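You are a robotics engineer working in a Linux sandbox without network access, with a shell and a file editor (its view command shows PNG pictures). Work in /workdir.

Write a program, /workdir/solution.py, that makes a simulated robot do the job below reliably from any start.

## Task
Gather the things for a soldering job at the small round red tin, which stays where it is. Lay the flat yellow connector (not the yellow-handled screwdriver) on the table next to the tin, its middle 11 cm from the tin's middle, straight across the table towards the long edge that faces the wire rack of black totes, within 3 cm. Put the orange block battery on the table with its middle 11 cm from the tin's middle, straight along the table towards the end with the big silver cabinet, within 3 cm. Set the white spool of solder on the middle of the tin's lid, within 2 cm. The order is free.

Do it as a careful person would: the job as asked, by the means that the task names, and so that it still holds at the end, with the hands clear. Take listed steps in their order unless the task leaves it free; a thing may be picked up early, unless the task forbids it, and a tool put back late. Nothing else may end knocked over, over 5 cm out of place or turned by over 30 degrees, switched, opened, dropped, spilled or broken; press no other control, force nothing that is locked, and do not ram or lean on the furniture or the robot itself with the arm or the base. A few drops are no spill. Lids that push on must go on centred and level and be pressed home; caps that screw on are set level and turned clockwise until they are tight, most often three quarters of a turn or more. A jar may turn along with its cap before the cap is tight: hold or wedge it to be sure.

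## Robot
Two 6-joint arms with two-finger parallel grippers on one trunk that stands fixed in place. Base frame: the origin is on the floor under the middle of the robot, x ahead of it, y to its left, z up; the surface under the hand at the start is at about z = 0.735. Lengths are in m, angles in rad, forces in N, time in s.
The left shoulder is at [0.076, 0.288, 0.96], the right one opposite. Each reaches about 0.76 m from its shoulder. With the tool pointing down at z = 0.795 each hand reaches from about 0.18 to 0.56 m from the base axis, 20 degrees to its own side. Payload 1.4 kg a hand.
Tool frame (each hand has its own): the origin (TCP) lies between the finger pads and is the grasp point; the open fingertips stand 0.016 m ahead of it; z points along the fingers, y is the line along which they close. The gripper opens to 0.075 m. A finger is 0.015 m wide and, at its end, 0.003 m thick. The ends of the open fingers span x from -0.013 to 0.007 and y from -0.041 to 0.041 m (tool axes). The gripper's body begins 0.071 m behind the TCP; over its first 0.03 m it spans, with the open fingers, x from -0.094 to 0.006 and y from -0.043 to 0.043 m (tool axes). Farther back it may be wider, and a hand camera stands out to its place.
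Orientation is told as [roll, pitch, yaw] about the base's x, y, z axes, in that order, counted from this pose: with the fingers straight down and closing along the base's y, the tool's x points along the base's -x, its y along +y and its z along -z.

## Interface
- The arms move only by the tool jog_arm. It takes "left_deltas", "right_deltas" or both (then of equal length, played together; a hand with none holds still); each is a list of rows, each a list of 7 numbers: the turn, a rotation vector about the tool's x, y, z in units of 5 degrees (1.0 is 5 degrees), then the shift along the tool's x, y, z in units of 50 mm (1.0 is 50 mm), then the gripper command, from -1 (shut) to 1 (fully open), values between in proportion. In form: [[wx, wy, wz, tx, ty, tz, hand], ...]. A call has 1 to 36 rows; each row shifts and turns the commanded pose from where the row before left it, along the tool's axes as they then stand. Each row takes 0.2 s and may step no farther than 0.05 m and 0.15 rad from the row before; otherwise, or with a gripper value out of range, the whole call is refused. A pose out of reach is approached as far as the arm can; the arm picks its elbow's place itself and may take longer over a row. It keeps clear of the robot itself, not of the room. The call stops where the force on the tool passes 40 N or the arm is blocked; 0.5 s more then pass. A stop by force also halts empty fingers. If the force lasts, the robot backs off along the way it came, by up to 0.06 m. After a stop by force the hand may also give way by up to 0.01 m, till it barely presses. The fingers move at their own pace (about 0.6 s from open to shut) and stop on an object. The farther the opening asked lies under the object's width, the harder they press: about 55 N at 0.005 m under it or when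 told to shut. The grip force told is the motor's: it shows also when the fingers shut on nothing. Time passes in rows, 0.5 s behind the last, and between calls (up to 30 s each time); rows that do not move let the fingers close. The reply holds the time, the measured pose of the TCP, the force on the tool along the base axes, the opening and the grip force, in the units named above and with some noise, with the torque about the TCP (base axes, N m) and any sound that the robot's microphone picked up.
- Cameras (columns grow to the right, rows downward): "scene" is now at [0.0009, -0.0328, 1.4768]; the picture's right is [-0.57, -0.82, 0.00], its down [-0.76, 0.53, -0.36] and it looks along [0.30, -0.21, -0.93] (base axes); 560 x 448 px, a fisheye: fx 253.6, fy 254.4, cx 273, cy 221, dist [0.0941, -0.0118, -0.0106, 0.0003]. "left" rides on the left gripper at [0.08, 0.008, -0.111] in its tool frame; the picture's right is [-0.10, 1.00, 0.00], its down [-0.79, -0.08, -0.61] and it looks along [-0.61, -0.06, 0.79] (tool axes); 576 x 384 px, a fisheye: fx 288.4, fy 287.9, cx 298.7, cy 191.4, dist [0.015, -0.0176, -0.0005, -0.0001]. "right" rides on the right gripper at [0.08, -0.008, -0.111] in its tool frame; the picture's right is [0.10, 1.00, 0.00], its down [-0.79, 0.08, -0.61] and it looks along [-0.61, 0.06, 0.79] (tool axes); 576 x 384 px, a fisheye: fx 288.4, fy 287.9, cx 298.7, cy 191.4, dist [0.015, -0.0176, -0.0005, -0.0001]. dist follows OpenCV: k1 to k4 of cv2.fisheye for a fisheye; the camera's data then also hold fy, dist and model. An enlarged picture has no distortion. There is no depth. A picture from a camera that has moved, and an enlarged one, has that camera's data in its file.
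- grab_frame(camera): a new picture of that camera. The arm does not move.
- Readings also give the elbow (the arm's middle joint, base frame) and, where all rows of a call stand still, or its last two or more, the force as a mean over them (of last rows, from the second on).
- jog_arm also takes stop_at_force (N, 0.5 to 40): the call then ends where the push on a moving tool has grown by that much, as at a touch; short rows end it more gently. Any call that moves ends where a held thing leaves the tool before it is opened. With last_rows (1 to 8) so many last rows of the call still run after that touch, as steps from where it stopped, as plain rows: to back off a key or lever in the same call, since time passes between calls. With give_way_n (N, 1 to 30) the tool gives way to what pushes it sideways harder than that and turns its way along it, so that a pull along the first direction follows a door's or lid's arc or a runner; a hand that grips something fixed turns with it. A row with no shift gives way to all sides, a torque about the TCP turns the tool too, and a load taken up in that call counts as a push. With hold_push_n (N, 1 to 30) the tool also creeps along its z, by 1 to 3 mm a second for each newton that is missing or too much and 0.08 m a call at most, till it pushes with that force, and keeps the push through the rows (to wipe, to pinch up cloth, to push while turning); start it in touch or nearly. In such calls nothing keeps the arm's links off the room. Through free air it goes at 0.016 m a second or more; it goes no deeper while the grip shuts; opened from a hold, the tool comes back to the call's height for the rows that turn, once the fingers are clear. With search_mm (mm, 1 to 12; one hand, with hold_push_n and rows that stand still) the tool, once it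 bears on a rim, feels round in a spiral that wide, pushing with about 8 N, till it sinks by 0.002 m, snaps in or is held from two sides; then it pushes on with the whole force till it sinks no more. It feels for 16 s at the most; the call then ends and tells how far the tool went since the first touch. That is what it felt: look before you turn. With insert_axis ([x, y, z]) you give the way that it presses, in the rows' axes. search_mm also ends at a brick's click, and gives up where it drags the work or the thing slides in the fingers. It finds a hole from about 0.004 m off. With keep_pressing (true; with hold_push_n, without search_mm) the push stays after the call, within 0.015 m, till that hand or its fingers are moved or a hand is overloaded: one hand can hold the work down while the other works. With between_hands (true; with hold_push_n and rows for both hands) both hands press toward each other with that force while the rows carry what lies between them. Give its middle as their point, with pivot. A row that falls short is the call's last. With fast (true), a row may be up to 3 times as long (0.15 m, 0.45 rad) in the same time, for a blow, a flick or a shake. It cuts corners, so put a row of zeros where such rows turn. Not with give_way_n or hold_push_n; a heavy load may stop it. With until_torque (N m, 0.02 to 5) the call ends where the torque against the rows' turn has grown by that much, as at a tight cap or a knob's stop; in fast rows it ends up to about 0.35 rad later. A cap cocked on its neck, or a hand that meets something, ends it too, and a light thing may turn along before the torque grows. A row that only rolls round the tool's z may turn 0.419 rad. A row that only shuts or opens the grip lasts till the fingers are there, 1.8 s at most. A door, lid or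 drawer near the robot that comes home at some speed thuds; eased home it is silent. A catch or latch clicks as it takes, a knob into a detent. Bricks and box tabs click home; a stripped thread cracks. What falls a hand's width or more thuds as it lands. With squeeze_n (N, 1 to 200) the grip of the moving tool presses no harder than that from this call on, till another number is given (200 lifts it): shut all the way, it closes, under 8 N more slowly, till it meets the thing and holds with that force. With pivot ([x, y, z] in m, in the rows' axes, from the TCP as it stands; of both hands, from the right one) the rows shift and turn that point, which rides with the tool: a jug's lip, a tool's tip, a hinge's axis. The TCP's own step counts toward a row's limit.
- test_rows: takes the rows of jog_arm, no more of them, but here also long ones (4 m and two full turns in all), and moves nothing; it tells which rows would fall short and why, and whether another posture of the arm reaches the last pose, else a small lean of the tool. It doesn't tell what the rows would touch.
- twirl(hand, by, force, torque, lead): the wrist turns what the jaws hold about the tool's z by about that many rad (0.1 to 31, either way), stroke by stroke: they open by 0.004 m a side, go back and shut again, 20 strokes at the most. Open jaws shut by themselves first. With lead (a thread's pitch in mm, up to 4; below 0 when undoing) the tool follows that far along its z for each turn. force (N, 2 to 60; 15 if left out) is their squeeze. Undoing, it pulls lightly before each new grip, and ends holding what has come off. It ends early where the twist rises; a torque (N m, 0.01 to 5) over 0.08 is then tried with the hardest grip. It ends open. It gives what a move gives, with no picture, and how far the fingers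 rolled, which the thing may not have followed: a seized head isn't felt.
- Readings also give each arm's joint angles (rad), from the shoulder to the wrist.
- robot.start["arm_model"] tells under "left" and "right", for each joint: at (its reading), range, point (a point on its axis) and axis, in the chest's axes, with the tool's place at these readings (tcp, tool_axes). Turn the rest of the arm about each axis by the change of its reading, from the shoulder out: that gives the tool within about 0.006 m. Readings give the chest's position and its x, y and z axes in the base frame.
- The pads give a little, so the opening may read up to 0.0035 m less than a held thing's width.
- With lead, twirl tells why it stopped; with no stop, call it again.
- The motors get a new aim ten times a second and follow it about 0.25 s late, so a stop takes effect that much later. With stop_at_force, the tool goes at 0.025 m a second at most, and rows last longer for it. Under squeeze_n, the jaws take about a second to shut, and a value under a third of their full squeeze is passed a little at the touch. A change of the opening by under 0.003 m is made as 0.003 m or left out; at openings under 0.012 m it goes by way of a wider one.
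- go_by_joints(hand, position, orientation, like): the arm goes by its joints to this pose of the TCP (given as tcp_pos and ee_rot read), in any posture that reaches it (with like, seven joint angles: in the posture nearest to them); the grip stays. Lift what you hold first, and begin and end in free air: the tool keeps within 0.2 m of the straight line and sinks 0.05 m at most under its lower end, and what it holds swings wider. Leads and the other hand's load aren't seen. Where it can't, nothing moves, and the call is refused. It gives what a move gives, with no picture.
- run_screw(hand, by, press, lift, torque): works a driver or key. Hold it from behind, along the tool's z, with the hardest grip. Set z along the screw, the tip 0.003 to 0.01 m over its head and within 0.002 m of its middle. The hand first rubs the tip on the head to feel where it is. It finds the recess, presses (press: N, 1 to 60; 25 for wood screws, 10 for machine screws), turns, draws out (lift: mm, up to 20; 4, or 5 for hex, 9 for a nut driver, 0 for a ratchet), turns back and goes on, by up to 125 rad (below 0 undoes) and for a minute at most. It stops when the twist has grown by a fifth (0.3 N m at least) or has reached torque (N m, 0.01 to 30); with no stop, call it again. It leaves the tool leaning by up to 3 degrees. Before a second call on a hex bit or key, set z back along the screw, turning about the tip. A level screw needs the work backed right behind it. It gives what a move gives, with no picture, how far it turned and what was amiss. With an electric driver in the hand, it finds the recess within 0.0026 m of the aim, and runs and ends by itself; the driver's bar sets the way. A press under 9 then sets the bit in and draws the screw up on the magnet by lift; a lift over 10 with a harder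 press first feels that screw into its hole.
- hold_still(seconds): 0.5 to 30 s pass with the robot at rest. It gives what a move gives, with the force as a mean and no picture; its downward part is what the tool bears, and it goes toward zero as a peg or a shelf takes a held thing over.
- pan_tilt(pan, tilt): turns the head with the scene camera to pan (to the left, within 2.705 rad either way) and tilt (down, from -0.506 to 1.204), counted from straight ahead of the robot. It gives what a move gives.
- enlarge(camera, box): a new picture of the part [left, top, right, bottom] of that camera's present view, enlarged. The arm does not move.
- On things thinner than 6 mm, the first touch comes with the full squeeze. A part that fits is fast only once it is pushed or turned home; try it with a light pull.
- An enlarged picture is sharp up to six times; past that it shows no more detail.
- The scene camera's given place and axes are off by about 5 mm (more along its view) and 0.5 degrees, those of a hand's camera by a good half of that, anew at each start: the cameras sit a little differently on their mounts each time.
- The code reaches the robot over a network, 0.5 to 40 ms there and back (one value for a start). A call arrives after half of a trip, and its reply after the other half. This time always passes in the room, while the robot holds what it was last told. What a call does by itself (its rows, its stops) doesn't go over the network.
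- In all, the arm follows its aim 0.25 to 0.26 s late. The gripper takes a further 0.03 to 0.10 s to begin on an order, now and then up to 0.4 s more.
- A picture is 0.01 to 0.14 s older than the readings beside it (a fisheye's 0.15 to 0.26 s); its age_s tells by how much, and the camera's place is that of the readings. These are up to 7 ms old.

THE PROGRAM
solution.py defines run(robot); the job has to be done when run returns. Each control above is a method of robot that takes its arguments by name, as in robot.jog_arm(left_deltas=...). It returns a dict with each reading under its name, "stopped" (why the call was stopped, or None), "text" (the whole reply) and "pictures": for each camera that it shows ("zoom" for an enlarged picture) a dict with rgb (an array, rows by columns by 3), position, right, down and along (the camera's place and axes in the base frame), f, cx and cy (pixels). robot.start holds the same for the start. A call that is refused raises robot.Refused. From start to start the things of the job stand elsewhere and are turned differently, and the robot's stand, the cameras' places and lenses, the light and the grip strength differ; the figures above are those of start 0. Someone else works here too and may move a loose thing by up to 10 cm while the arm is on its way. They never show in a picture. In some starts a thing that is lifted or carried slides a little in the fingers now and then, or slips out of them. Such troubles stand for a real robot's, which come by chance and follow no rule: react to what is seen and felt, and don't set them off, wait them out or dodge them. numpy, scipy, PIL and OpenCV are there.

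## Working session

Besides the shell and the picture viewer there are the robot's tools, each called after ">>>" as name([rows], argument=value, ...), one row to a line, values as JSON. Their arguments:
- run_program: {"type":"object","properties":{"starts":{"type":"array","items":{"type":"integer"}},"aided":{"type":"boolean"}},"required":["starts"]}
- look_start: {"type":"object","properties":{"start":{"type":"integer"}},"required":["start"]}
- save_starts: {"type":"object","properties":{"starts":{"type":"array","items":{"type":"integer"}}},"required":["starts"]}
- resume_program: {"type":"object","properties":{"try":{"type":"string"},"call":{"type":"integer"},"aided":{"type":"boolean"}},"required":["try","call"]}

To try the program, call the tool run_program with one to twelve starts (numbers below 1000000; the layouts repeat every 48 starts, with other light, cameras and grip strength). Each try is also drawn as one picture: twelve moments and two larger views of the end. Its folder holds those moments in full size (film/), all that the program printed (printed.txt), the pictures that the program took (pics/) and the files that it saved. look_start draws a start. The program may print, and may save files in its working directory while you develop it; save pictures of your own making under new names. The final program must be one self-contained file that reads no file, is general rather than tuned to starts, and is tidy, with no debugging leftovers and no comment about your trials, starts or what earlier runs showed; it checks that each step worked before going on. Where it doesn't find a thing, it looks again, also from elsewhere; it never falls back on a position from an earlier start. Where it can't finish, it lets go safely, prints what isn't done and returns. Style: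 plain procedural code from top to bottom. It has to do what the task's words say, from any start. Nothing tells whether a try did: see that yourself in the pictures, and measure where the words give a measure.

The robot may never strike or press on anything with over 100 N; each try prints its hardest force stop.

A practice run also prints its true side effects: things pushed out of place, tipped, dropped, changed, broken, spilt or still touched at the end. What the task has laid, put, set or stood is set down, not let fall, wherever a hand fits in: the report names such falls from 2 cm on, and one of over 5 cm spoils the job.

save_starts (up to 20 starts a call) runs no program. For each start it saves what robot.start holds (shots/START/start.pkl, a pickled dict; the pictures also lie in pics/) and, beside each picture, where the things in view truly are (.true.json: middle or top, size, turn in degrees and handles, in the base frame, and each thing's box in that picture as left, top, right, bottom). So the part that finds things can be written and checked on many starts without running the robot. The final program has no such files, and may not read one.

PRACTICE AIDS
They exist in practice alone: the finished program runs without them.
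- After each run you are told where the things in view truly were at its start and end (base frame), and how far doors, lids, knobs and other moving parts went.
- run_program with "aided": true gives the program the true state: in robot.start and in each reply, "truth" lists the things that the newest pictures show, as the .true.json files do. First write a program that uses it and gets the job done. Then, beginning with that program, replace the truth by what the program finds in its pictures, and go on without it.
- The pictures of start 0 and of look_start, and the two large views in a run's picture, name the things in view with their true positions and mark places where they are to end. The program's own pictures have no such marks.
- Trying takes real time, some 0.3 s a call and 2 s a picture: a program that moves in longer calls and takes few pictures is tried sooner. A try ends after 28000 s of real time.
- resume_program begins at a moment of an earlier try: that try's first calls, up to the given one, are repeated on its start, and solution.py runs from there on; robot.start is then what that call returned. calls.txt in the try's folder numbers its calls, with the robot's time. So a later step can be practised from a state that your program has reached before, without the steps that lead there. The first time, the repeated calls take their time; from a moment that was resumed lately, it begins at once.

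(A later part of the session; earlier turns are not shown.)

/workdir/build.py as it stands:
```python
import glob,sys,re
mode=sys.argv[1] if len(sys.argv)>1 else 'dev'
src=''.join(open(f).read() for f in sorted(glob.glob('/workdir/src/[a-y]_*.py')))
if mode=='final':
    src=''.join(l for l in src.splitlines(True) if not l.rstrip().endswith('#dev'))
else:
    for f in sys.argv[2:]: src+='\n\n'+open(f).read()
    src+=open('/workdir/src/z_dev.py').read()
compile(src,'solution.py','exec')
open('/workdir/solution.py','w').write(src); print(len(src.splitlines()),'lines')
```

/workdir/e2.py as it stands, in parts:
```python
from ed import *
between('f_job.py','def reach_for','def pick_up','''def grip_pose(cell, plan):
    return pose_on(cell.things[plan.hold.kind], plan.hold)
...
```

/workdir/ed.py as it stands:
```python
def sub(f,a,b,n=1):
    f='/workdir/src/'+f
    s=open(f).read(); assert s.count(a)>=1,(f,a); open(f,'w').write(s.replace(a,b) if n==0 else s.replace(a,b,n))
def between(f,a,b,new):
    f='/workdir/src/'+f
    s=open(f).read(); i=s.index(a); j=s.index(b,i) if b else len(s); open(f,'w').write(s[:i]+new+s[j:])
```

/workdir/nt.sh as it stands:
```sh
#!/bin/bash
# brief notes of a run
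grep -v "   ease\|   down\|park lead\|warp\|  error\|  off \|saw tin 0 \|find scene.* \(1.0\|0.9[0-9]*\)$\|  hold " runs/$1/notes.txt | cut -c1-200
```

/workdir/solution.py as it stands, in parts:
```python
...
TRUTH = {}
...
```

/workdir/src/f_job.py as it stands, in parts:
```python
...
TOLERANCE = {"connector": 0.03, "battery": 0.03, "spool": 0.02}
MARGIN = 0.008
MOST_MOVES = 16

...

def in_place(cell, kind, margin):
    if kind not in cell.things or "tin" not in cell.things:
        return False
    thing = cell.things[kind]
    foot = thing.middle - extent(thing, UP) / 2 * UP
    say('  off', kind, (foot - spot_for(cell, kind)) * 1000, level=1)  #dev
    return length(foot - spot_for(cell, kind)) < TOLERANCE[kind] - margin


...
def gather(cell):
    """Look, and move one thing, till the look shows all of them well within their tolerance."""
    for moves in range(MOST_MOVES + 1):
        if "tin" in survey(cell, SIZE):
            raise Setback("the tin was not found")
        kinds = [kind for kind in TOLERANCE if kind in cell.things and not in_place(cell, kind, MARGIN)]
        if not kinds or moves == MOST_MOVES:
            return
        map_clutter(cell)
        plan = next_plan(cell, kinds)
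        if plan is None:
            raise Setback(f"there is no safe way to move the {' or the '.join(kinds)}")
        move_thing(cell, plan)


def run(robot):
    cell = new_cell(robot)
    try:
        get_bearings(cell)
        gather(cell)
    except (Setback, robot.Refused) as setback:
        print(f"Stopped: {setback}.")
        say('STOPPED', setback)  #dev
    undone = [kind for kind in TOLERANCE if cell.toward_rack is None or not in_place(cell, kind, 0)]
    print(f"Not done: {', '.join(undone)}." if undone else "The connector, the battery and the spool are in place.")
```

```bash
cd /workdir; awk '/plan connector/{on=1} /plan spool/{if(c)on=0} /grip 0.02/{if(on)c=1} on&&c' runs/047_start195/notes.txt | grep -v "warp\|  hold \|both" | cut -c1-150 | head -48; echo; ./nt.sh 047_start211 | grep -B12 -A4 "no room" | cut -c1-200
```

```text
[58]   grip 0.0251 54.7
[61]   held at [372.   68.3 787.9] yaw 70   0.95
[61]   placing 0.11 [ 414.9 -115.7  766.1] head -20 tilt 21 bank 0
[64]   saw tin (1.0, 'colour', array([-1.8, -2.2, -4.2,  0.5, -0.4,  0.3,  0. ,  0. ,  0. ]))
[64]   error [  5.3 -10.3  -1.8] [-0.1 -1.9 -0. ]
[66]   held at [ 418.2 -120.3  847.9] yaw 70   0.96
[66]   placing 0.08 [ 415.3 -115.8  765.8] head -20 tilt 21 bank -0
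[66]    ease [-1.8 -1.7 48.9] [ 0.5 -0.4  0.1] lead [-0.4 -0.3 -2.8] [-5.1  6.3 -1.4] 
[67]    ease [-0.7 -2.2  5.1] [-0.1 -0.3  0.4] lead [ 0.3  2.  -8. ] [-0.3  0.8  1.4] 
[68]    ease [-0.9 -0.1 -1.8] [0.  0.2 0.1] lead [ 1.1  2.2 -6.2] [-0.8  1.4  0.8] 
[68]    ease [-0.9 -0.1 20.2] [0.  0.2 0.1] lead [ 1.1  2.2 -6.2] [-0.8  1.4  0.8] 
[69]    ease [0.6 0.5 3.5] [-0.3 -0.   0.1] lead [ 0.3  2.  -8.5] [-1.   0.5  1. ] 
[70]    ease [-1.1  2.  -5. ] [ 0.5  0.4 -0.1] lead [ 1.4  0.1 -3.5] [-4.7  4.7  0.9] 
[71]    ease [-1.3  2.  -5.3] [ 0.5  0.4 -0.1] lead [ 2.7 -1.9  1.7] [-3.9  4.  -0.6] 
[72]    ease [-0.3  0.7 -2.9] [ 0.3  0.2 -0.2] lead [ 3.  -2.6  4.7] [-1.8  1.5 -0.5] 
[73]    down [ 415.7 -115.5  781. ] lead [ 2.3 -2.3  2.7] [ 0.2  0.  -0.3]
[74]    down [ 416.1 -115.5  780.8] lead [ 1.9 -2.3  0.9] [-1.4  0.6  0.8]
[75]    down [ 417.5 -117.2  781.2] lead [ 0.5 -0.6 -1.5] [ 0.6 -0.5  1.1]
[76]    down [ 418.  -118.4  781.3] lead [ 0.   0.6 -3.6] [-0.2 -0.9 -0.2]
[77]    down [ 418.5 -119.   781. ] lead [-0.5  1.2 -5.3] [ 0.  -1.2  0.1]
[78]    down [ 418.9 -119.2  780.9] lead [-0.9  1.4 -7.2] [-1.1  0.   0.9]
[79]    down [ 418.7 -118.8  778.2] lead [-0.7  1.  -6.5] [-0.1  1.1  1.2]
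[80]    down [ 418.5 -118.8  776.4] lead [-0.5  1.  -6.7] [-0.6  1.3  1.1]
[81]    down [ 419.1 -119.7  776.1] lead [-1.1  1.9 -8.4] [ 0.1 -0.1  1.5]
[82]    down [ 418.9 -119.7  774.1] lead [-0.9  1.9 -8.4] [ 0.5 -0.3  1.5]
[83]    down [ 418.8 -119.1  771.5] lead [-0.8  1.3 -7.8] [ 1.9 -2.7  0.5]
[84]    down [ 418.1 -118.9  768.1] lead [-0.1  1.1 -6.4] [ 0.4 -1.1  0.6]
[85]    down [ 418.3 -118.8  766.1] lead [-0.3  1.  -6.4] [-5.7  6.3  2.6]
[86]    down [ 418.9 -119.8  765.8] lead [-0.9  2.  -8.1] [ 0.  -0.7  2.1]
[87]    down [ 418.8 -119.9  764.9] lead [-0.8  2.1 -9.2] [0.5 0.6 2.2]
[88]    down [ 419.  -119.8  764.9] lead [ -1.    2.  -11.2] [-0.6  1.   2.6]
[89]    down [ 418.8 -120.2  764.9] lead [ -0.8   2.4 -13.2] [-1.2  0.2  2.7]
[90]    down [ 419.  -120.3  764.8] lead [ -1.    2.5 -15.1] [ 3.5 -4.9  5.2]
[91]   touch [ 3.8 -4.5 -0.7]
[100] find scene spool [285.5 -84.4 750.5] yaw -2  1.0
[101] find scene tin [419.5  -8.6 764.5] yaw 2  0.98
[102] find scene battery [ 425.  -122.5  759. ] yaw 70  1.0
[103] find scene connector [737.4  85.  746. ] yaw -14  1.0
[103]   off connector [207.9  93.1  -0. ]
[103]   off battery [ 5.  -3.9  0. ]
[103]   off spool [-134.   -75.8  -59. ]
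[115] plan connector left cost 7.3 (place 0.8) [714.   86.1 756.8] head -2 tilt 50 bank -14 pad [-15.1  -3.2   9.3] open 60 gaps [13.  23.9 16.2] spar
[118]   saw connector (1.0, 'colour', array([ 6.3, -6.1,  2.9, -0.5, -0.9, -0.7, -1.5,  1.2, -1. ]))
[118]   error [ 6.3 -6.1  2.9] [-0.5 -0.9 -0.7]
[118] plan connector left cost 6.9 (place 1.0) [712.6  87.6 753.1] head -3 tilt 50 bank -7 pad [-15.1  -3.2   5.6] open 60 gaps [13.2 16.4 15. ] spare
[118]    ease [-80.   14.7  58.7] [-2.7 17.4  0.9] lead [-0.7  1.  -6.4] [-6.1  1.4 -0.4] 
[119]    ease [0.4 1.5 2.4] [-0.5  0.2  0.8] lead [-1.7 -0.2 -7.4] [-4.4  1.2  1.1] 
[121]   saw connector (1.0, 'colour', array([-0.9,  0. , -0.8,  0.4,  0. ,  0. ,  0.2, -0.2, -0.1]))

[206]   both 0.98 [-10.4   1.    2.4   4.2  -2.    1.9  -0.6   0.2   1.4]
[206] plan spool right cost 2.9 (place 1.0) [264.2 238.7 750.4] head 90 tilt 46 bank 0 pad [ 0.  0. -2.] open 75 gaps [61.2 37.7 22.2] spare 76 -> [388.  240.1 810.5] head 69 tilt 50 bank 0
[209]   saw spool (1.0, 'colour', array([ 0.6, -1.5,  2.4,  0.4, -0.4, -0. , -0.4,  0.7,  0.1]))
[210]   saw tin (1.0, 'colour', array([ 0.9,  0.2,  4.1, -1.8, -0.2, -0.1,  0. ,  0. ,  0. ]))
[210]   both 1.0 [ 1.1 -2.7  3.  -0.2 -0.4  0.6 -0.1  0.   0.4]
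[215]   saw spool (1.0, 'colour', array([ 1. , -0.7, -0.1,  0.5,  0.1, -0. , -0. ,  0.2,  0.3]))
[216]   saw tin (0.99, 'colour', array([-0.6, -0.8, -1.1,  0.1, -1.2, -0.4,  0. ,  0. ,  0. ]))
[216]   both 0.99 [-0.2 -1.8  0.3  0.3 -0.5  0.1 -1.1  0.5  0.2]
[219]   lowered [1.  1.6 0.9] height 0.7764394796455631 spare 71.47063082204785 [-1.7 -4.   2.6]
[220]   grip 0.0551 54.0
[223]   held at [257.5 233.6 764.5] yaw 1   0.4
[223]   placing inf [393.4 244.8 809.1] head 90 tilt 38 bank 0
[223] SETBACK there is no room to set the spool down
[271] plan spool left cost 2.9 (place 0.7) [263.9 251.7 755.5] head -60 tilt 0 bank 0 pad [ 0.  0. -2.] open 75 gaps [48.6 24.1 78.5] spare 291 -> [388.8 250.9 814.5] head -60 tilt 0 bank 0
[274]   saw spool (1.0, 'colour', array([-4.3, -3.8, -1.9, -0.4, -1.6,  0. ,  1.5,  1. , -0. ]))
[275]   saw tin (1.0, 'colour', array([-7.3, -7.9, -2.6, -0.5, -1.9, -1.7,  0. ,  0. ,  0. ]))
[275]   both 1.0 [-6.8 -5.6 -2.2 -0.5 -1.7 -2.7 -0.6 -0.9 -0.6]
```

```bash
cd /workdir; sed -n '/\[115\] plan/,/\[175\]/p' runs/047_start195/notes.txt | grep -v "warp\|both\|   ease" | cut -c1-130 | tail -42; sed -n '/\[220\]/,/\[246\]/p' runs/047_start211/notes.txt | grep -v "   down" | cut -c1-130
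```

```text
[241]   error [ 5.5 -8.8  1.1] [-0.7 -2.  -0.9]
[243]   hold 0.18 [ 1.  -2.3  9.7  1.  12.9  0.8]
[243]   hold 0.18 [ 1.  -2.3  9.7  1.  12.9  0.8]
[243]   hold 0.11 [ 0.8  0.2 -3.9  0.1 -2.5 -0.3]
[243]   hold -0.22 [ 3.   0.6 -0.6  2.  21.9 -0.8]
[243]   hold 0.22 [ 2.1 -1.7  1.6  1.6  5.8 -0.2]
[243]   hold 0.22 [ 2.1 -1.7  1.6  1.6  5.8 -0.2]
[243]   hold 0.2 [ 0.9 -0.2 -1.9  0.4 -0.2 -0.4]
[243]   hold -0.23 [ 2.3 -1.6 -0.8  3.8 23.9 -1.1]
[243]   hold 0.04 [ 2.2  0.4 -2.1 -0.4  1.8  0.3]
[243]   hold 0.04 [ 2.2  0.4 -2.1 -0.4  1.8  0.3]
[243]   hold -0.09 [ -4.5  -0.1  -3.9   0.3 -13.    0. ]
[243]   hold -0.11 [ 3.4 -0.4 -0.4  1.  14.5  0.2]
[243]   hold 0.73 [ 1.  -0.2 -0.5 -0.5 -1.9  0.5]
[243]   hold 0.73 [ 1.  -0.2 -0.5 -0.5 -1.9  0.5]
[243]   hold 0.58 [ 0.6 -0.4  0.6 -0.7 -3.9  1.4]
[243]   hold 0.07 [ 6.6  3.3 -9.8 -2.9 19.9  2. ]
[243]   held at [416.8  -6.1 848.3] yaw -0   0.73
[243]   placing 0.7 [414.5  -2.6 814.2] head -39 tilt 15 bank 0
[248]    down [414.6  -2.9 830.8] lead [ 0.4 -0.5 -4.5] [1.1 0.4 1.3]
[249]    down [414.4  -3.2 829.2] lead [ 0.6 -0.2 -4.9] [0.4 0.1 1.7]
[250]    down [414.5  -1.9 825.9] lead [ 0.5 -1.5 -3.6] [-3.4  2.9  0.3]
[251]    down [414.3  -2.2 823.9] lead [ 0.7 -1.2 -3.6] [-1.2  0.1 -0.3]
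[252]    down [414.2  -2.1 821.8] lead [ 0.8 -1.3 -3.5] [ 0.7 -0.6  0.4]
[253]    down [414.   -2.3 820.5] lead [ 1.  -1.1 -4.2] [-0.8  1.1  0.5]
[254]    down [414.1  -2.4 818.6] lead [ 0.9 -1.  -4.3] [-1.6  1.1  0.6]
[255]    down [413.9  -2.6 816. ] lead [ 1.1 -0.8 -3.7] [-0.9 -0.6  0.6]
[256]    down [414.4  -3.9 815.4] lead [ 0.6  0.5 -5.1] [ 2.8 -2.5  1.6]
[257]    down [415.7  -4.3 814.6] lead [-0.7  0.9 -6.3] [-2.9  2.3  1.8]
[258]    down [416.8  -4.5 814.5] lead [-1.8  1.1 -8.2] [ 0.9 -1.8  2.5]
[259]    down [416.8  -4.5 814.4] lead [ -1.8   1.1 -10.1] [-0.8  0.   2.6]
[260]    down [417.5  -5.1 814.3] lead [ -2.5   1.7 -12. ] [ 2.2 -1.5  4.8]
[261]   touch [ 2.8 -2.6  0.6]
[270] find scene spool [420.2  -6.8 809.5] yaw 3  0.9
[271] find scene battery [ 425.1 -122.5  759. ] yaw 70  0.99
[272] find scene connector [545.7 -18.3 746. ] yaw 118  0.99
[272]   off connector [ 16.3 -10.2   0. ]
[272]   off battery [ 5.2 -3.9  0. ]
[272]   off spool [0.8 1.9 0. ]
[272]   off connector [ 16.3 -10.2   0. ]
[272]   off battery [ 5.2 -3.9  0. ]
[272]   off spool [0.8 1.9 0. ]
[220]   grip 0.0551 54.0
[223]   hold 0.4 [ 1.1  2.6 -3.9  0.8 -8.6  0.4]
[223]   hold 0.4 [ 1.1  2.6 -3.9  0.8 -8.6  0.4]
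[223]   hold 0.23 [ 2.5  1.7 -4.4 -1.  -8.3  1.8]
[223]   hold 0.38 [ 1.2  1.2  1.1  2.9 21.5 -3.4]
[223]   held at [257.5 233.6 764.5] yaw 1   0.4
[223]   placing inf [393.4 244.8 809.1] head 90 tilt 38 bank 0
[223] SETBACK there is no room to set the spool down
[224]    ease [-3.7 -9.7 14.8] [-3.   1.2 -0.1] lead [ 3.7  9.7 17.8] [ 1.7  3.3 -3.2] 
[225]    ease [ 3.3  5.7 17.5] [ 1.9 -0.9 -0. ] lead [0.4 4.1 0.9] [-0.2 -0.8  0.5] 
[226]    ease [ 2.4  4.  11.7] [ 1.6 -0.6 -0.2] lead [0.3 4.  0.8] [-0.4 -1.1  1.3] 
[227]    ease [1.7 2.3 5.3] [ 1.1 -0.5  0. ] lead [-0.2  3.8  1.4] [-0.8 -4.1  1.3] 
[228]    ease [-0.8 -1.4 -2. ] [-0.4  0.1 -0. ] lead [0.7 5.3 3.6] [-2.  -5.4  0. ] 
```

```bash
cd /workdir; awk -F'[][]' '$2>=121 && $2<=168' runs/047_start195/notes.txt | grep -v "warp\|both\|   ease\|  hold [-0]\.[0-4]" | cut -c1-130 | tail -42; grep -h "  off connector" runs/04[57]*/notes.txt | awk -F'[][]' '{print $4}' | awk '{d=sqrt($1*$1+$2*$2); if(d<40) printf "%.0f ", d}'
```

```text
[121]   saw connector (1.0, 'colour', array([-0.9,  0. , -0.8,  0.4,  0. ,  0. ,  0.2, -0.2, -0.1]))
[121]   error [ 5.5 -6.   2.1] [-0.1 -0.9 -0.7]
[121] plan connector left cost 6.6 (place 1.0) [712.7  87.4 753.1] head -3 tilt 50 bank -7 pad [-15.1  -3.2   5.6] open 60 gaps [1
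[125]   saw connector (1.0, 'colour', array([-1.3,  0.6,  0.4, -0. , -0.6,  0. ,  0.3,  0. , -0.1]))
[125]   error [ 4.2 -5.4  2.6] [-0.1 -1.5 -0.7]
[127]   lowered [ 1.9 -1.6  0.9] height -2.992397996059992e-14 spare 5.170748951936255 [-4.   1.7  2. ]
[128]   grip 0.0251 54.7
[131]   hold 0.8 [ 1.1 -2.6 -4.4  0.6  1.8 -9. ]
[131]   hold 0.74 [  0.9  -0.6  -4.   -5.8   1.1 -13.2]
[131]   hold 0.5 [ 1.  -2.9 -6.3  3.3 -1.7 -8.8]
[131]   hold 0.7 [ 2.6  0.6 -1.3  6.  11.9 -2.8]
[131]   hold 0.65 [ 4.2 -1.2 -8.1 -1.3  1.3 -9.1]
[131]   hold 0.69 [ -0.5  -0.9   0.2  -5.5  -0.8 -13.6]
[131]   hold 0.69 [ -0.6  -1.1   0.4  -5.3  -0.9 -13.2]
[131]   hold 0.53 [ 5.1  1.4 -3.6  5.8 13.5 -4.1]
[131]   held at [724.5  82.5 760.4] yaw -10   0.8
[131]   placing 0.92 [525.6   9.  755.3] head -63 tilt 48 bank 0
[134]   unseen tin hidden
[136]   held at [528.3  -3.3 856.3] yaw -69   0.45
[136]   placing 0.51 [526.3   6.7 757.2] head -63 tilt 51 bank 0
[142]    down [526.3   6.4 771.5] lead [3.1 0.8 0. ] [-5.5  1.1  2.3]
[143]    down [526.2   6.2 770.2] lead [ 3.2  1.  -0.7] [-4.9  1.2  0.9]
[144]    down [526.2   6.1 768.5] lead [ 3.2  1.1 -1. ] [-4.1  1.9  3.4]
[145]    down [527.9   5.4 767.5] lead [ 1.5  1.8 -2. ] [ 2.2 -0.6 -1.1]
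[146]    down [528.2   5.4 765.7] lead [ 1.2  1.8 -2.2] [-2.5  0.8  3.6]
[147]    down [528.1   5.4 764.1] lead [ 1.3  1.8 -2.6] [-3.   1.3  2.7]
[148]    down [528.4   5.5 762.5] lead [ 1.   1.7 -3. ] [-3.3  1.2  0.8]
[149]    down [528.1   5.3 760.7] lead [ 1.3  1.9 -3.2] [-2.3  0.8  2.8]
[150]    down [528.7   5.  760. ] lead [ 0.7  2.2 -4.5] [-1.2  0.7  1.7]
[151]    down [528.6   5.  757.4] lead [ 0.8  2.2 -3.9] [-2.   0.7  1.2]
[152]    down [528.3   5.2 755.1] lead [ 1.1  2.  -3.6] [-2.9  0.7  2.6]
[153]    down [528.6   5.2 753.9] lead [ 0.8  2.  -4.4] [-3.4  0.1  2.1]
[154]    down [529.6   4.2 753.6] lead [-0.2  3.  -6.1] [-2.7  2.1  2. ]
[155]    down [530.3   3.8 753.7] lead [-0.9  3.4 -8.2] [-2.9  1.5  3.3]
[156]    down [532.2   2.9 753.8] lead [ -2.8   4.3 -10.3] [-4.3  2.   3.2]
[157]    down [533.5   2.3 753.9] lead [ -4.1   4.9 -12.4] [-5.1  1.6  4.8]
[158]   touch [ 7.1 -4.8 -2.8]
[166] find scene spool [285.4 -84.3 750.5] yaw -1  1.0
[167] find scene tin [419.4  -8.6 764.5] yaw 3  0.98
[168] find scene battery [ 425.  -122.6  759. ] yaw 69  1.0
6 6 6 3 3 3 3 4 4 4 4 15 15 15 8 8 8 8 1 1 1 3 3 3 3 2 2 2 8 8 8 8 4 4 4 3 2 2 9 9 9 9 3 3 3 6 6 6 12 12 12 12 19 19 19 19 9 9 9 9 2 3 3 3 3 3 3 5 5 5 1 1 1 1 1 1 6 7 7 7 9 9 2 2 3 3 
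```

```bash
cd /workdir; python - <<'EOF'
from ed import *
sub('f_job.py','MARGIN = 0.008\n','WELL_WITHIN = 2 / 3\n')
sub('f_job.py','def in_place(cell, kind, margin):','def in_place(cell, kind, part=1.0):\n    """Whether a thing was last seen within this part of its tolerance."""')
sub('f_job.py','< TOLERANCE[kind] - margin','< part * TOLERANCE[kind]')
sub('f_job.py','in_place(cell, kind, MARGIN)','in_place(cell, kind, WELL_WITHIN)')
sub('f_job.py','in_place(cell, kind, 0)','in_place(cell, kind)')
EOF
cat src/b_vision.py
```

```text
# ------------------------------------------------------------------ pictures

def to_pixels(camera, points):
    offset = np.asarray(points, float) - camera["position"]
    x, y, z = offset @ camera["right"], offset @ camera["down"], offset @ camera["along"]
    if camera.get("model") == "fisheye":
        radius = np.hypot(x, y) + 1e-12
        angle = np.minimum(np.arctan2(radius, z), 1.5)
        scale = angle * np.polyval([*camera["dist"][::-1], 1], angle ** 2) / radius
    else:
        scale = 1 / np.maximum(z, 1e-3)
    return np.stack([camera["cx"] + camera["f"] * x * scale,
                     camera["cy"] + camera.get("fy", camera["f"]) * y * scale], -1)


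def to_rays(camera, pixels):
    pixels = np.asarray(pixels, float)
    x = (pixels[..., 0] - camera["cx"]) / camera["f"]
    y = (pixels[..., 1] - camera["cy"]) / camera.get("fy", camera["f"])
    z = np.ones_like(x)
    if camera.get("model") == "fisheye":
        radius = angle = np.hypot(x, y) + 1e-12
        for _ in range(10):
            angle = radius / np.polyval([*camera["dist"][::-1], 1], angle ** 2)
        x, y, z = x * np.sin(angle) / radius, y * np.sin(angle) / radius, np.cos(angle)
    rays = np.stack([x, y, z], -1) @ np.array([camera["right"], camera["down"], camera["along"]])
    return rays / np.linalg.norm(rays, axis=-1, keepdims=True)


def at_height(eye, rays, height):
    """Where rays from the eye come down to a height."""
    return eye + rays * (height - eye[2]) / np.minimum(rays[..., 2:], -1e-3)


def in_view(camera, points, border=2):
    pixels = to_pixels(camera, points)
    ahead = (points - camera["position"]) @ camera["along"]
    inside = (pixels >= border) & (pixels < np.array(camera["rgb"].shape[1::-1]) - border - 1)
    return inside.all(-1) & (ahead > 0.5 * length(points - camera["position"]))


def pixel_rays(camera):
    return to_rays(camera, np.stack(np.indices(camera["rgb"].shape[:2])[::-1], -1))


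def moved_camera(camera, shift, turn, pivot):
    """The camera turned about a pivot and shifted."""
    axes = {name: turn @ camera[name] for name in ("right", "down", "along")}
    return {**camera, **axes, "position": pivot + shift + turn @ (camera["position"] - pivot)}


def top_view(views, middle, bearing, pixel, count):
    """What a camera in the place of these views would show of the table, looking straight down.

    Later views cover earlier ones. The picture's right lies along the bearing.
    """
    eye, right, down = views[0]["position"], level(bearing), level(bearing - np.pi / 2)
    top = {"position": eye, "right": right, "down": down, "along": -UP, "f": (eye[2] - TABLE) / pixel,
           "cx": count / 2 - (middle - eye) @ right / pixel, "cy": count / 2 - (middle - eye) @ down / pixel,
           "rgb": np.zeros((count, count, 3), np.uint8), "seen": np.zeros((count, count), bool)}
    top["spots"] = at_height(eye, pixel_rays(top), TABLE)
    for view in views:
        inside = in_view(view, top["spots"])
        pixels = to_pixels(view, top["spots"]).astype(np.float32)
        top["rgb"][inside] = cv2.remap(view["rgb"], pixels, None, cv2.INTER_CUBIC)[inside]
        top["seen"] |= inside
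    return top


def grown(mask, pixels):
    """The mask grown by so many pixels, or shrunk if they are negative."""
    if pixels < 0:
        return ~grown(~mask, -pixels)
    return cv2.distanceTransform((~mask).astype(np.uint8), cv2.DIST_L2, 5) <= pixels


def share(mask, region):
    """The part of a region that a mask covers."""
    return (mask & region).sum() / max(region.sum(), 1)


def silhouette(camera, parts):
    """Mask of the pixels of an undistorted picture that these convex parts cover."""
    mask = np.zeros(camera["rgb"].shape[:2], np.uint8)
    for points in parts:
        ahead = points[(points - camera["position"]) @ camera["along"] > 0.01]
        if len(ahead) > 2:
            cv2.fillConvexPoly(mask, cv2.convexHull(to_pixels(camera, ahead).round().astype(np.int32)), 1)
    return mask > 0


def shape_of(thing):
    return [part @ thing.axes.T + thing.middle for part in PARTS[thing.kind]]


def hue_strength_value(rgb):
    hsv = cv2.cvtColor(cv2.GaussianBlur(rgb.astype(np.float32) / 255, (0, 0), 0.7), cv2.COLOR_RGB2HSV)
    return (hsv[..., 0] + 180) % 360 - 180, hsv[..., 1], hsv[..., 2]


def colour_masks(rgb, kind):
    """Masks of the thing's colour. Glare and shade call for several levels."""
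    hue, strength, value = hue_strength_value(rgb)
    if kind == "tin":
        red = (hue > -16) & (hue < 6.5) & (strength > 0.38) & (value > 0.1)
        return [red, red | (hue > -16) & (hue < 9) & (strength > 0.15) & (value > 0.7)]
    if kind == "battery":
        return [(hue >= 6.5) & (hue < 26) & (strength > 0.48) & (value > 0.1)]
    if kind == "connector":
        yellow = (hue > 43) & (hue < 75) & (strength > 0.38)
        lit = yellow & (value > 0.25)
        return [lit, lit | (hue > 52) & (hue < 75) & (strength > 0.1) & (value > 0.75), yellow & (value > 0.1)]
    grey = strength < 0.22
    white = np.percentile(value * grey, 99.5)
    return [grey & (value > part * white) for part in (0.9, 0.8, 0.7, 0.6, 0.5)]


def with_black_cap(rgb, orange, hidden):
    """Masks of the battery as a whole; from straight above, its cap is all that shows."""
    value = hue_strength_value(rgb)[2]
    darks = [(value < part * np.median(value[~hidden])) & ~hidden for part in (0.4, 0.6) if not hidden.all()]
    return [ndimage.binary_fill_holes(grown(grown(orange | dark, 2), -2)) for dark in darks]


def snapped(camera, mask):
    """The mask grown or shrunk a little, so that it just covers the edge that the picture shows there."""
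    if mask.all() or not mask.any():
        return mask
    reach = int(0.03 * camera["f"])
    beyond = (ndimage.distance_transform_edt(~mask) - ndimage.distance_transform_edt(mask)).round()
    steepness = ndimage.gaussian_gradient_magnitude(np.log(camera["rgb"].mean(-1) + 10), 2)
    shifts = np.unique(beyond[np.abs(beyond) < reach])
    return beyond < shifts[np.argmax(ndimage.median(steepness, beyond, shifts))] + 4


def patches(mask, least):
    """The connected patches of a mask that have at least so many pixels, as masks."""
    count, labels, stats, _ = cv2.connectedComponentsWithStats(mask.astype(np.uint8))
    return [labels == i for i in range(1, count) if stats[i, cv2.CC_STAT_AREA] >= least]


def middle_pixel(patch):
    return np.argwhere(patch).mean(0)[::-1]


def rim_pixels(rgb, patch, holes, hidden):
    """Points on the edge round a patch, without those where a shadow or something else cuts it off."""
    rims = cv2.findContours(patch.astype(np.uint8), cv2.RETR_LIST if holes else cv2.RETR_EXTERNAL,
                            cv2.CHAIN_APPROX_NONE)[0]
    pixels = np.concatenate(rims)[:, 0]
    inner = ((pixels > 3) & (pixels < np.array(patch.shape[::-1]) - 4)).all(1)
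    pixels = pixels[inner & ~grown(hidden, 2)[pixels[:, 1], pixels[:, 0]]]
    pixels = pixels[::max(1, len(pixels) // 100)]
    soft = cv2.GaussianBlur(patch.astype(np.float32), (0, 0), 1.5)
    inward = np.stack([cv2.Sobel(soft, -1, 1, 0), cv2.Sobel(soft, -1, 0, 1)], -1)[pixels[:, 1], pixels[:, 0]]
    inward /= np.linalg.norm(inward, axis=1, keepdims=True) + 1e-9
    steps = np.linspace(-3, 3, 13)
    crossing = pixels[:, None] + steps[:, None] * inward[:, None]
    colours = np.array([ndimage.map_coordinates(plane, crossing.T[::-1], float, order=1) for plane in rgb.transpose(2, 0, 1)])
    change = (np.diff(colours, axis=1) ** 2).sum(0) ** 2 + 1e-9
    pixels = pixels + ((steps[1:] - 0.25) @ change / change.sum(0))[:, None] * inward
    contrast = length((colours[:, -1] - colours[:, 0]).T)
    return pixels[contrast > 8]


def outlines(camera, kind, near, within, hidden):
    """Patches of the thing's colour and of about its size near a place, with their rims as rays."""
    distance = np.linalg.norm(near - camera["position"])
    pixel = distance * ((near - camera["position"]) @ camera["along"] / distance) ** 1.5 / camera["f"]
    size = np.sort(SIZE[kind])
    found, masks = [], [("colour", mask) for mask in colour_masks(camera["rgb"], kind)]
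    if kind == "battery":
        masks += [("whole", mask) for mask in with_black_cap(camera["rgb"], masks[0][1], hidden)]
    for shows, mask in masks:
        mask = cv2.morphologyEx(mask.astype(np.uint8), cv2.MORPH_OPEN, np.ones((3, 3), np.uint8))
        for patch in patches(mask, 0.2 * size[0] * size[1] / pixel ** 2):
            close = length(camera["position"] + distance * to_rays(camera, middle_pixel(patch)) - near) < within
            new = all((patch ^ other.patch).sum() > 0.02 * patch.sum() for other in found)
            if close and new and patch.sum() * pixel ** 2 < 3 * size[1] * size[2]:
                rim = to_rays(camera, rim_pixels(camera["rgb"], patch, kind == "spool", hidden))
                found.append(SimpleNamespace(camera=camera, patch=patch, shows=shows, hidden=hidden, rim=rim))
    return [outline for outline in found if len(outline.rim) > 20]


def edge_outlines(camera, thing, hidden):
    """The sharp edges round where a thing should be, as one outline; they last where a shadow spoils its colour."""
    near = grown(silhouette(camera, shape_of(thing)), 0.08 * camera["f"])
    edges = (cv2.Canny(cv2.GaussianBlur(camera["rgb"], (0, 0), 1.5), 8, 24, L2gradient=True) > 0) & near & ~hidden
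    rim = to_rays(camera, np.argwhere(edges)[::6, ::-1])
    return [SimpleNamespace(camera=camera, patch=edges, shows="edges", hidden=hidden, rim=rim)] * (len(rim) > 20)


# --------------------------------------------------- fitting shapes to rims

def rim_gaps(eye, rim, thing):
    """For each outline that the thing shows, how far outside of it each ray passes."""
    ahead = thing.middle - eye
    distance = np.linalg.norm(ahead)
    across = np.cross(ahead, [0.31, 0.83, 0.46])
    view = np.stack([across, np.cross(ahead, across), ahead], 1)
    view /= np.linalg.norm(view, axis=0)
    seen = rim @ view
    seen = distance * seen[:, :2] / seen[:, 2:]
    gaps = []
    for part in PARTS[thing.kind]:
        points = (part @ thing.axes.T + ahead) @ view
        points = distance * points[:, :2] / np.maximum(points[:, 2:], 1e-3)
        hull = points[cv2.convexHull((1000 * points).astype(np.float32), returnPoints=False)[:, 0]]
        normals = (np.roll(hull, -1, 0) - hull)[:, ::-1] * [1, -1]
        normals /= np.linalg.norm(normals, axis=1, keepdims=True) + 1e-12
        gaps.append((seen @ normals.T - (hull * normals).sum(1)).max(1))
    if thing.kind in ROUND:
        joint, facing = np.minimum(*gaps[:2]), gaps[int(ahead @ thing.axes[:, 2] > 0)]
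        gaps = [joint] if thing.kind == "tin" else [joint, facing, gaps[2]]
    return np.array(gaps)


def best_fit(gaps_for, spread, start=None, scales=(0.008, 0.003, 0.001, 0.0005)):
    """The values, expected within their spread of zero, that lay the outlines on the rims.

    gaps_for(values) gives a list of rim_gaps. Rays that fit no outline count less and less.
    """
    spread = np.array(spread, float)
    values = np.zeros(len(spread)) if start is None else np.array(start, float)
    for scale in np.repeat(scales, 4):
        parts = [np.abs(gaps).argmin(0) for gaps in gaps_for(values)]

        def misses(trial):
            return np.concatenate([gaps[part, np.arange(len(part))] for gaps, part in zip(gaps_for(trial), parts)])

        miss = misses(values)
        slopes = np.array([misses(values + step) - miss for step in 1e-4 * np.eye(len(values))]) / 1e-4
        weighted = slopes * 0.3 * scale ** 2 / (scale ** 2 + 0.5 * miss ** 2) ** 2
        values = values - np.linalg.solve(weighted @ slopes.T + np.diag(spread ** -2),
                                          weighted @ miss + values / spread ** 2)
    return values


def expected_patch(outline, thing):
    """The mask that a thing would give in the place of an outline's patch."""
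    camera, parts = outline.camera, shape_of(thing)
    expected = whole = silhouette(camera, parts[:2])
    above = (camera["position"] - thing.middle) @ thing.axes[:, 2]
    if thing.kind == "spool":
        expected = silhouette(camera, [parts[int(above < 0)]]) & ~silhouette(camera, parts[2:])
    elif thing.kind == "battery" and outline.shows == "colour" and above > SIZE["battery"][2] / 2:
        expected = whole & ~silhouette(camera, parts[1:])
    if outline.shows == "edges":
        return (whole & ~grown(whole, -1)) | (expected & ~grown(expected, -1))
    return expected


def match(outline, thing, strictness=2.0):
    """From 0 to 1: how well a thing explains an outline. The strictness tells how much a missing part counts."""
    covered = share(grown(outline.patch, 3), expected_patch(outline, thing) & ~outline.hidden)
    if outline.shows == "edges":
        return 0.85 * covered ** 2
    fitting = (np.abs(rim_gaps(outline.camera["position"], outline.rim, thing)).min(0) < 0.0012).mean()
    inside = share(grown(silhouette(outline.camera, shape_of(thing)), 2), outline.patch)
    return fitting * inside * covered ** strictness


def likeliest_ray(outline, thing):
    """The ray to the thing's middle if it is moved across the picture to where it best overlaps the patch."""
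    weights = np.where(grown(outline.patch, 2), 1, np.where(outline.hidden, 0, -0.5))[::3, ::3]
    overlap = signal.correlate(weights, 1.0 * expected_patch(outline, thing)[::3, ::3], method="fft")
    shift = np.array(np.unravel_index(overlap.argmax(), overlap.shape)) - weights.shape + 1
    return to_rays(outline.camera, to_pixels(outline.camera, thing.middle) + 3 * shift[::-1])


def shifted(thing, values):
    """The thing slid along the table by two values and turned by the third."""
    return new_thing(thing.kind, thing.middle + [values[0], values[1], 0], turned("z", values[2]) @ thing.axes)


def resting_fit(outline, kind, ground):
    """The thing at rest on a level ground that best explains an outline, and how well it does."""
    eye = outline.camera["position"]
    best = (0.0, None)
    for rest in RESTS[kind]:
        thing = new_thing(kind, np.zeros(3), rest)
        height = ground + extent(thing, UP) / 2
        thing.middle = at_height(eye, to_rays(outline.camera, middle_pixel(outline.patch)), height)
        count = 1 if kind in ROUND and upright(thing) else 4 if upright(thing) else 8
        for angle in np.arange(count) * np.pi / 4:
            first = shifted(thing, [0, 0, angle])
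            first.middle = at_height(eye, likeliest_ray(outline, first), height)
            values = best_fit(lambda trial: [rim_gaps(eye, outline.rim, shifted(first, trial))], [0.03, 0.03, 1],
                              scales=(0.004, 0.002, 0.001, 0.0005))
            fitted = shifted(first, values)
            score = match(outline, fitted) - (0 if upright(thing) else 0.12)
            if score > best[0]:
                best = (score, fitted)
        if best[0] > 0.85:
            break
    return best
```

```bash
cd /workdir; python build.py final; cat > unused.py <<'EOF'
import ast,re,collections
src=open('solution.py').read(); t=ast.parse(src)
uses=collections.Counter(n.id for n in ast.walk(t) if isinstance(n,ast.Name) and isinstance(n.ctx,ast.Load))
defs=[n.name for n in t.body if isinstance(n,(ast.FunctionDef,ast.ClassDef))]+[x.id for n in t.body if isinstance(n,ast.Assign) for x in ast.walk(n) if isinstance(x,ast.Name) and isinstance(x.ctx,ast.Store)]
print('unused',[d for d in defs if not uses[d]])
for f in ast.walk(t):
    if isinstance(f,ast.FunctionDef):
        u={n.id for n in ast.walk(f) if isinstance(n,ast.Name) and isinstance(n.ctx,ast.Load)}
        s={n.id for n in ast.walk(f) if isinstance(n,ast.Name) and isinstance(n.ctx,ast.Store)}|{a.arg for a in f.args.args}
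        if s-u-{'_'}: print(f.name,s-u-{'_'})
import builtins
known=set(defs)|set(dir(builtins))|{a.asname or a.name for n in t.body if isinstance(n,(ast.Import,ast.ImportFrom)) for a in n.names}
allstore={n.id for n in ast.walk(t) if isinstance(n,ast.Name) and isinstance(n.ctx,ast.Store)}|{a.arg for a in ast.walk(t) if isinstance(a,ast.arg)}|{n.name for n in ast.walk(t) if isinstance(n,(ast.FunctionDef,ast.ExceptHandler))}
print('undefined',set(uses)-known-allstore)
print('long',[(i+1,len(l)) for i,l in enumerate(src.splitlines()) if len(l)>120])
print([l for l in src.splitlines() if re.search(r'say\(|#dev|TRUTH|truth',l)])
EOF
python unused.py; python build.py dev
```

```text
1597 lines
unused ['run']
undefined set()
long [(179, 121), (436, 126), (649, 121), (733, 121), (1046, 122), (1353, 123)]
[]
1760 lines
```

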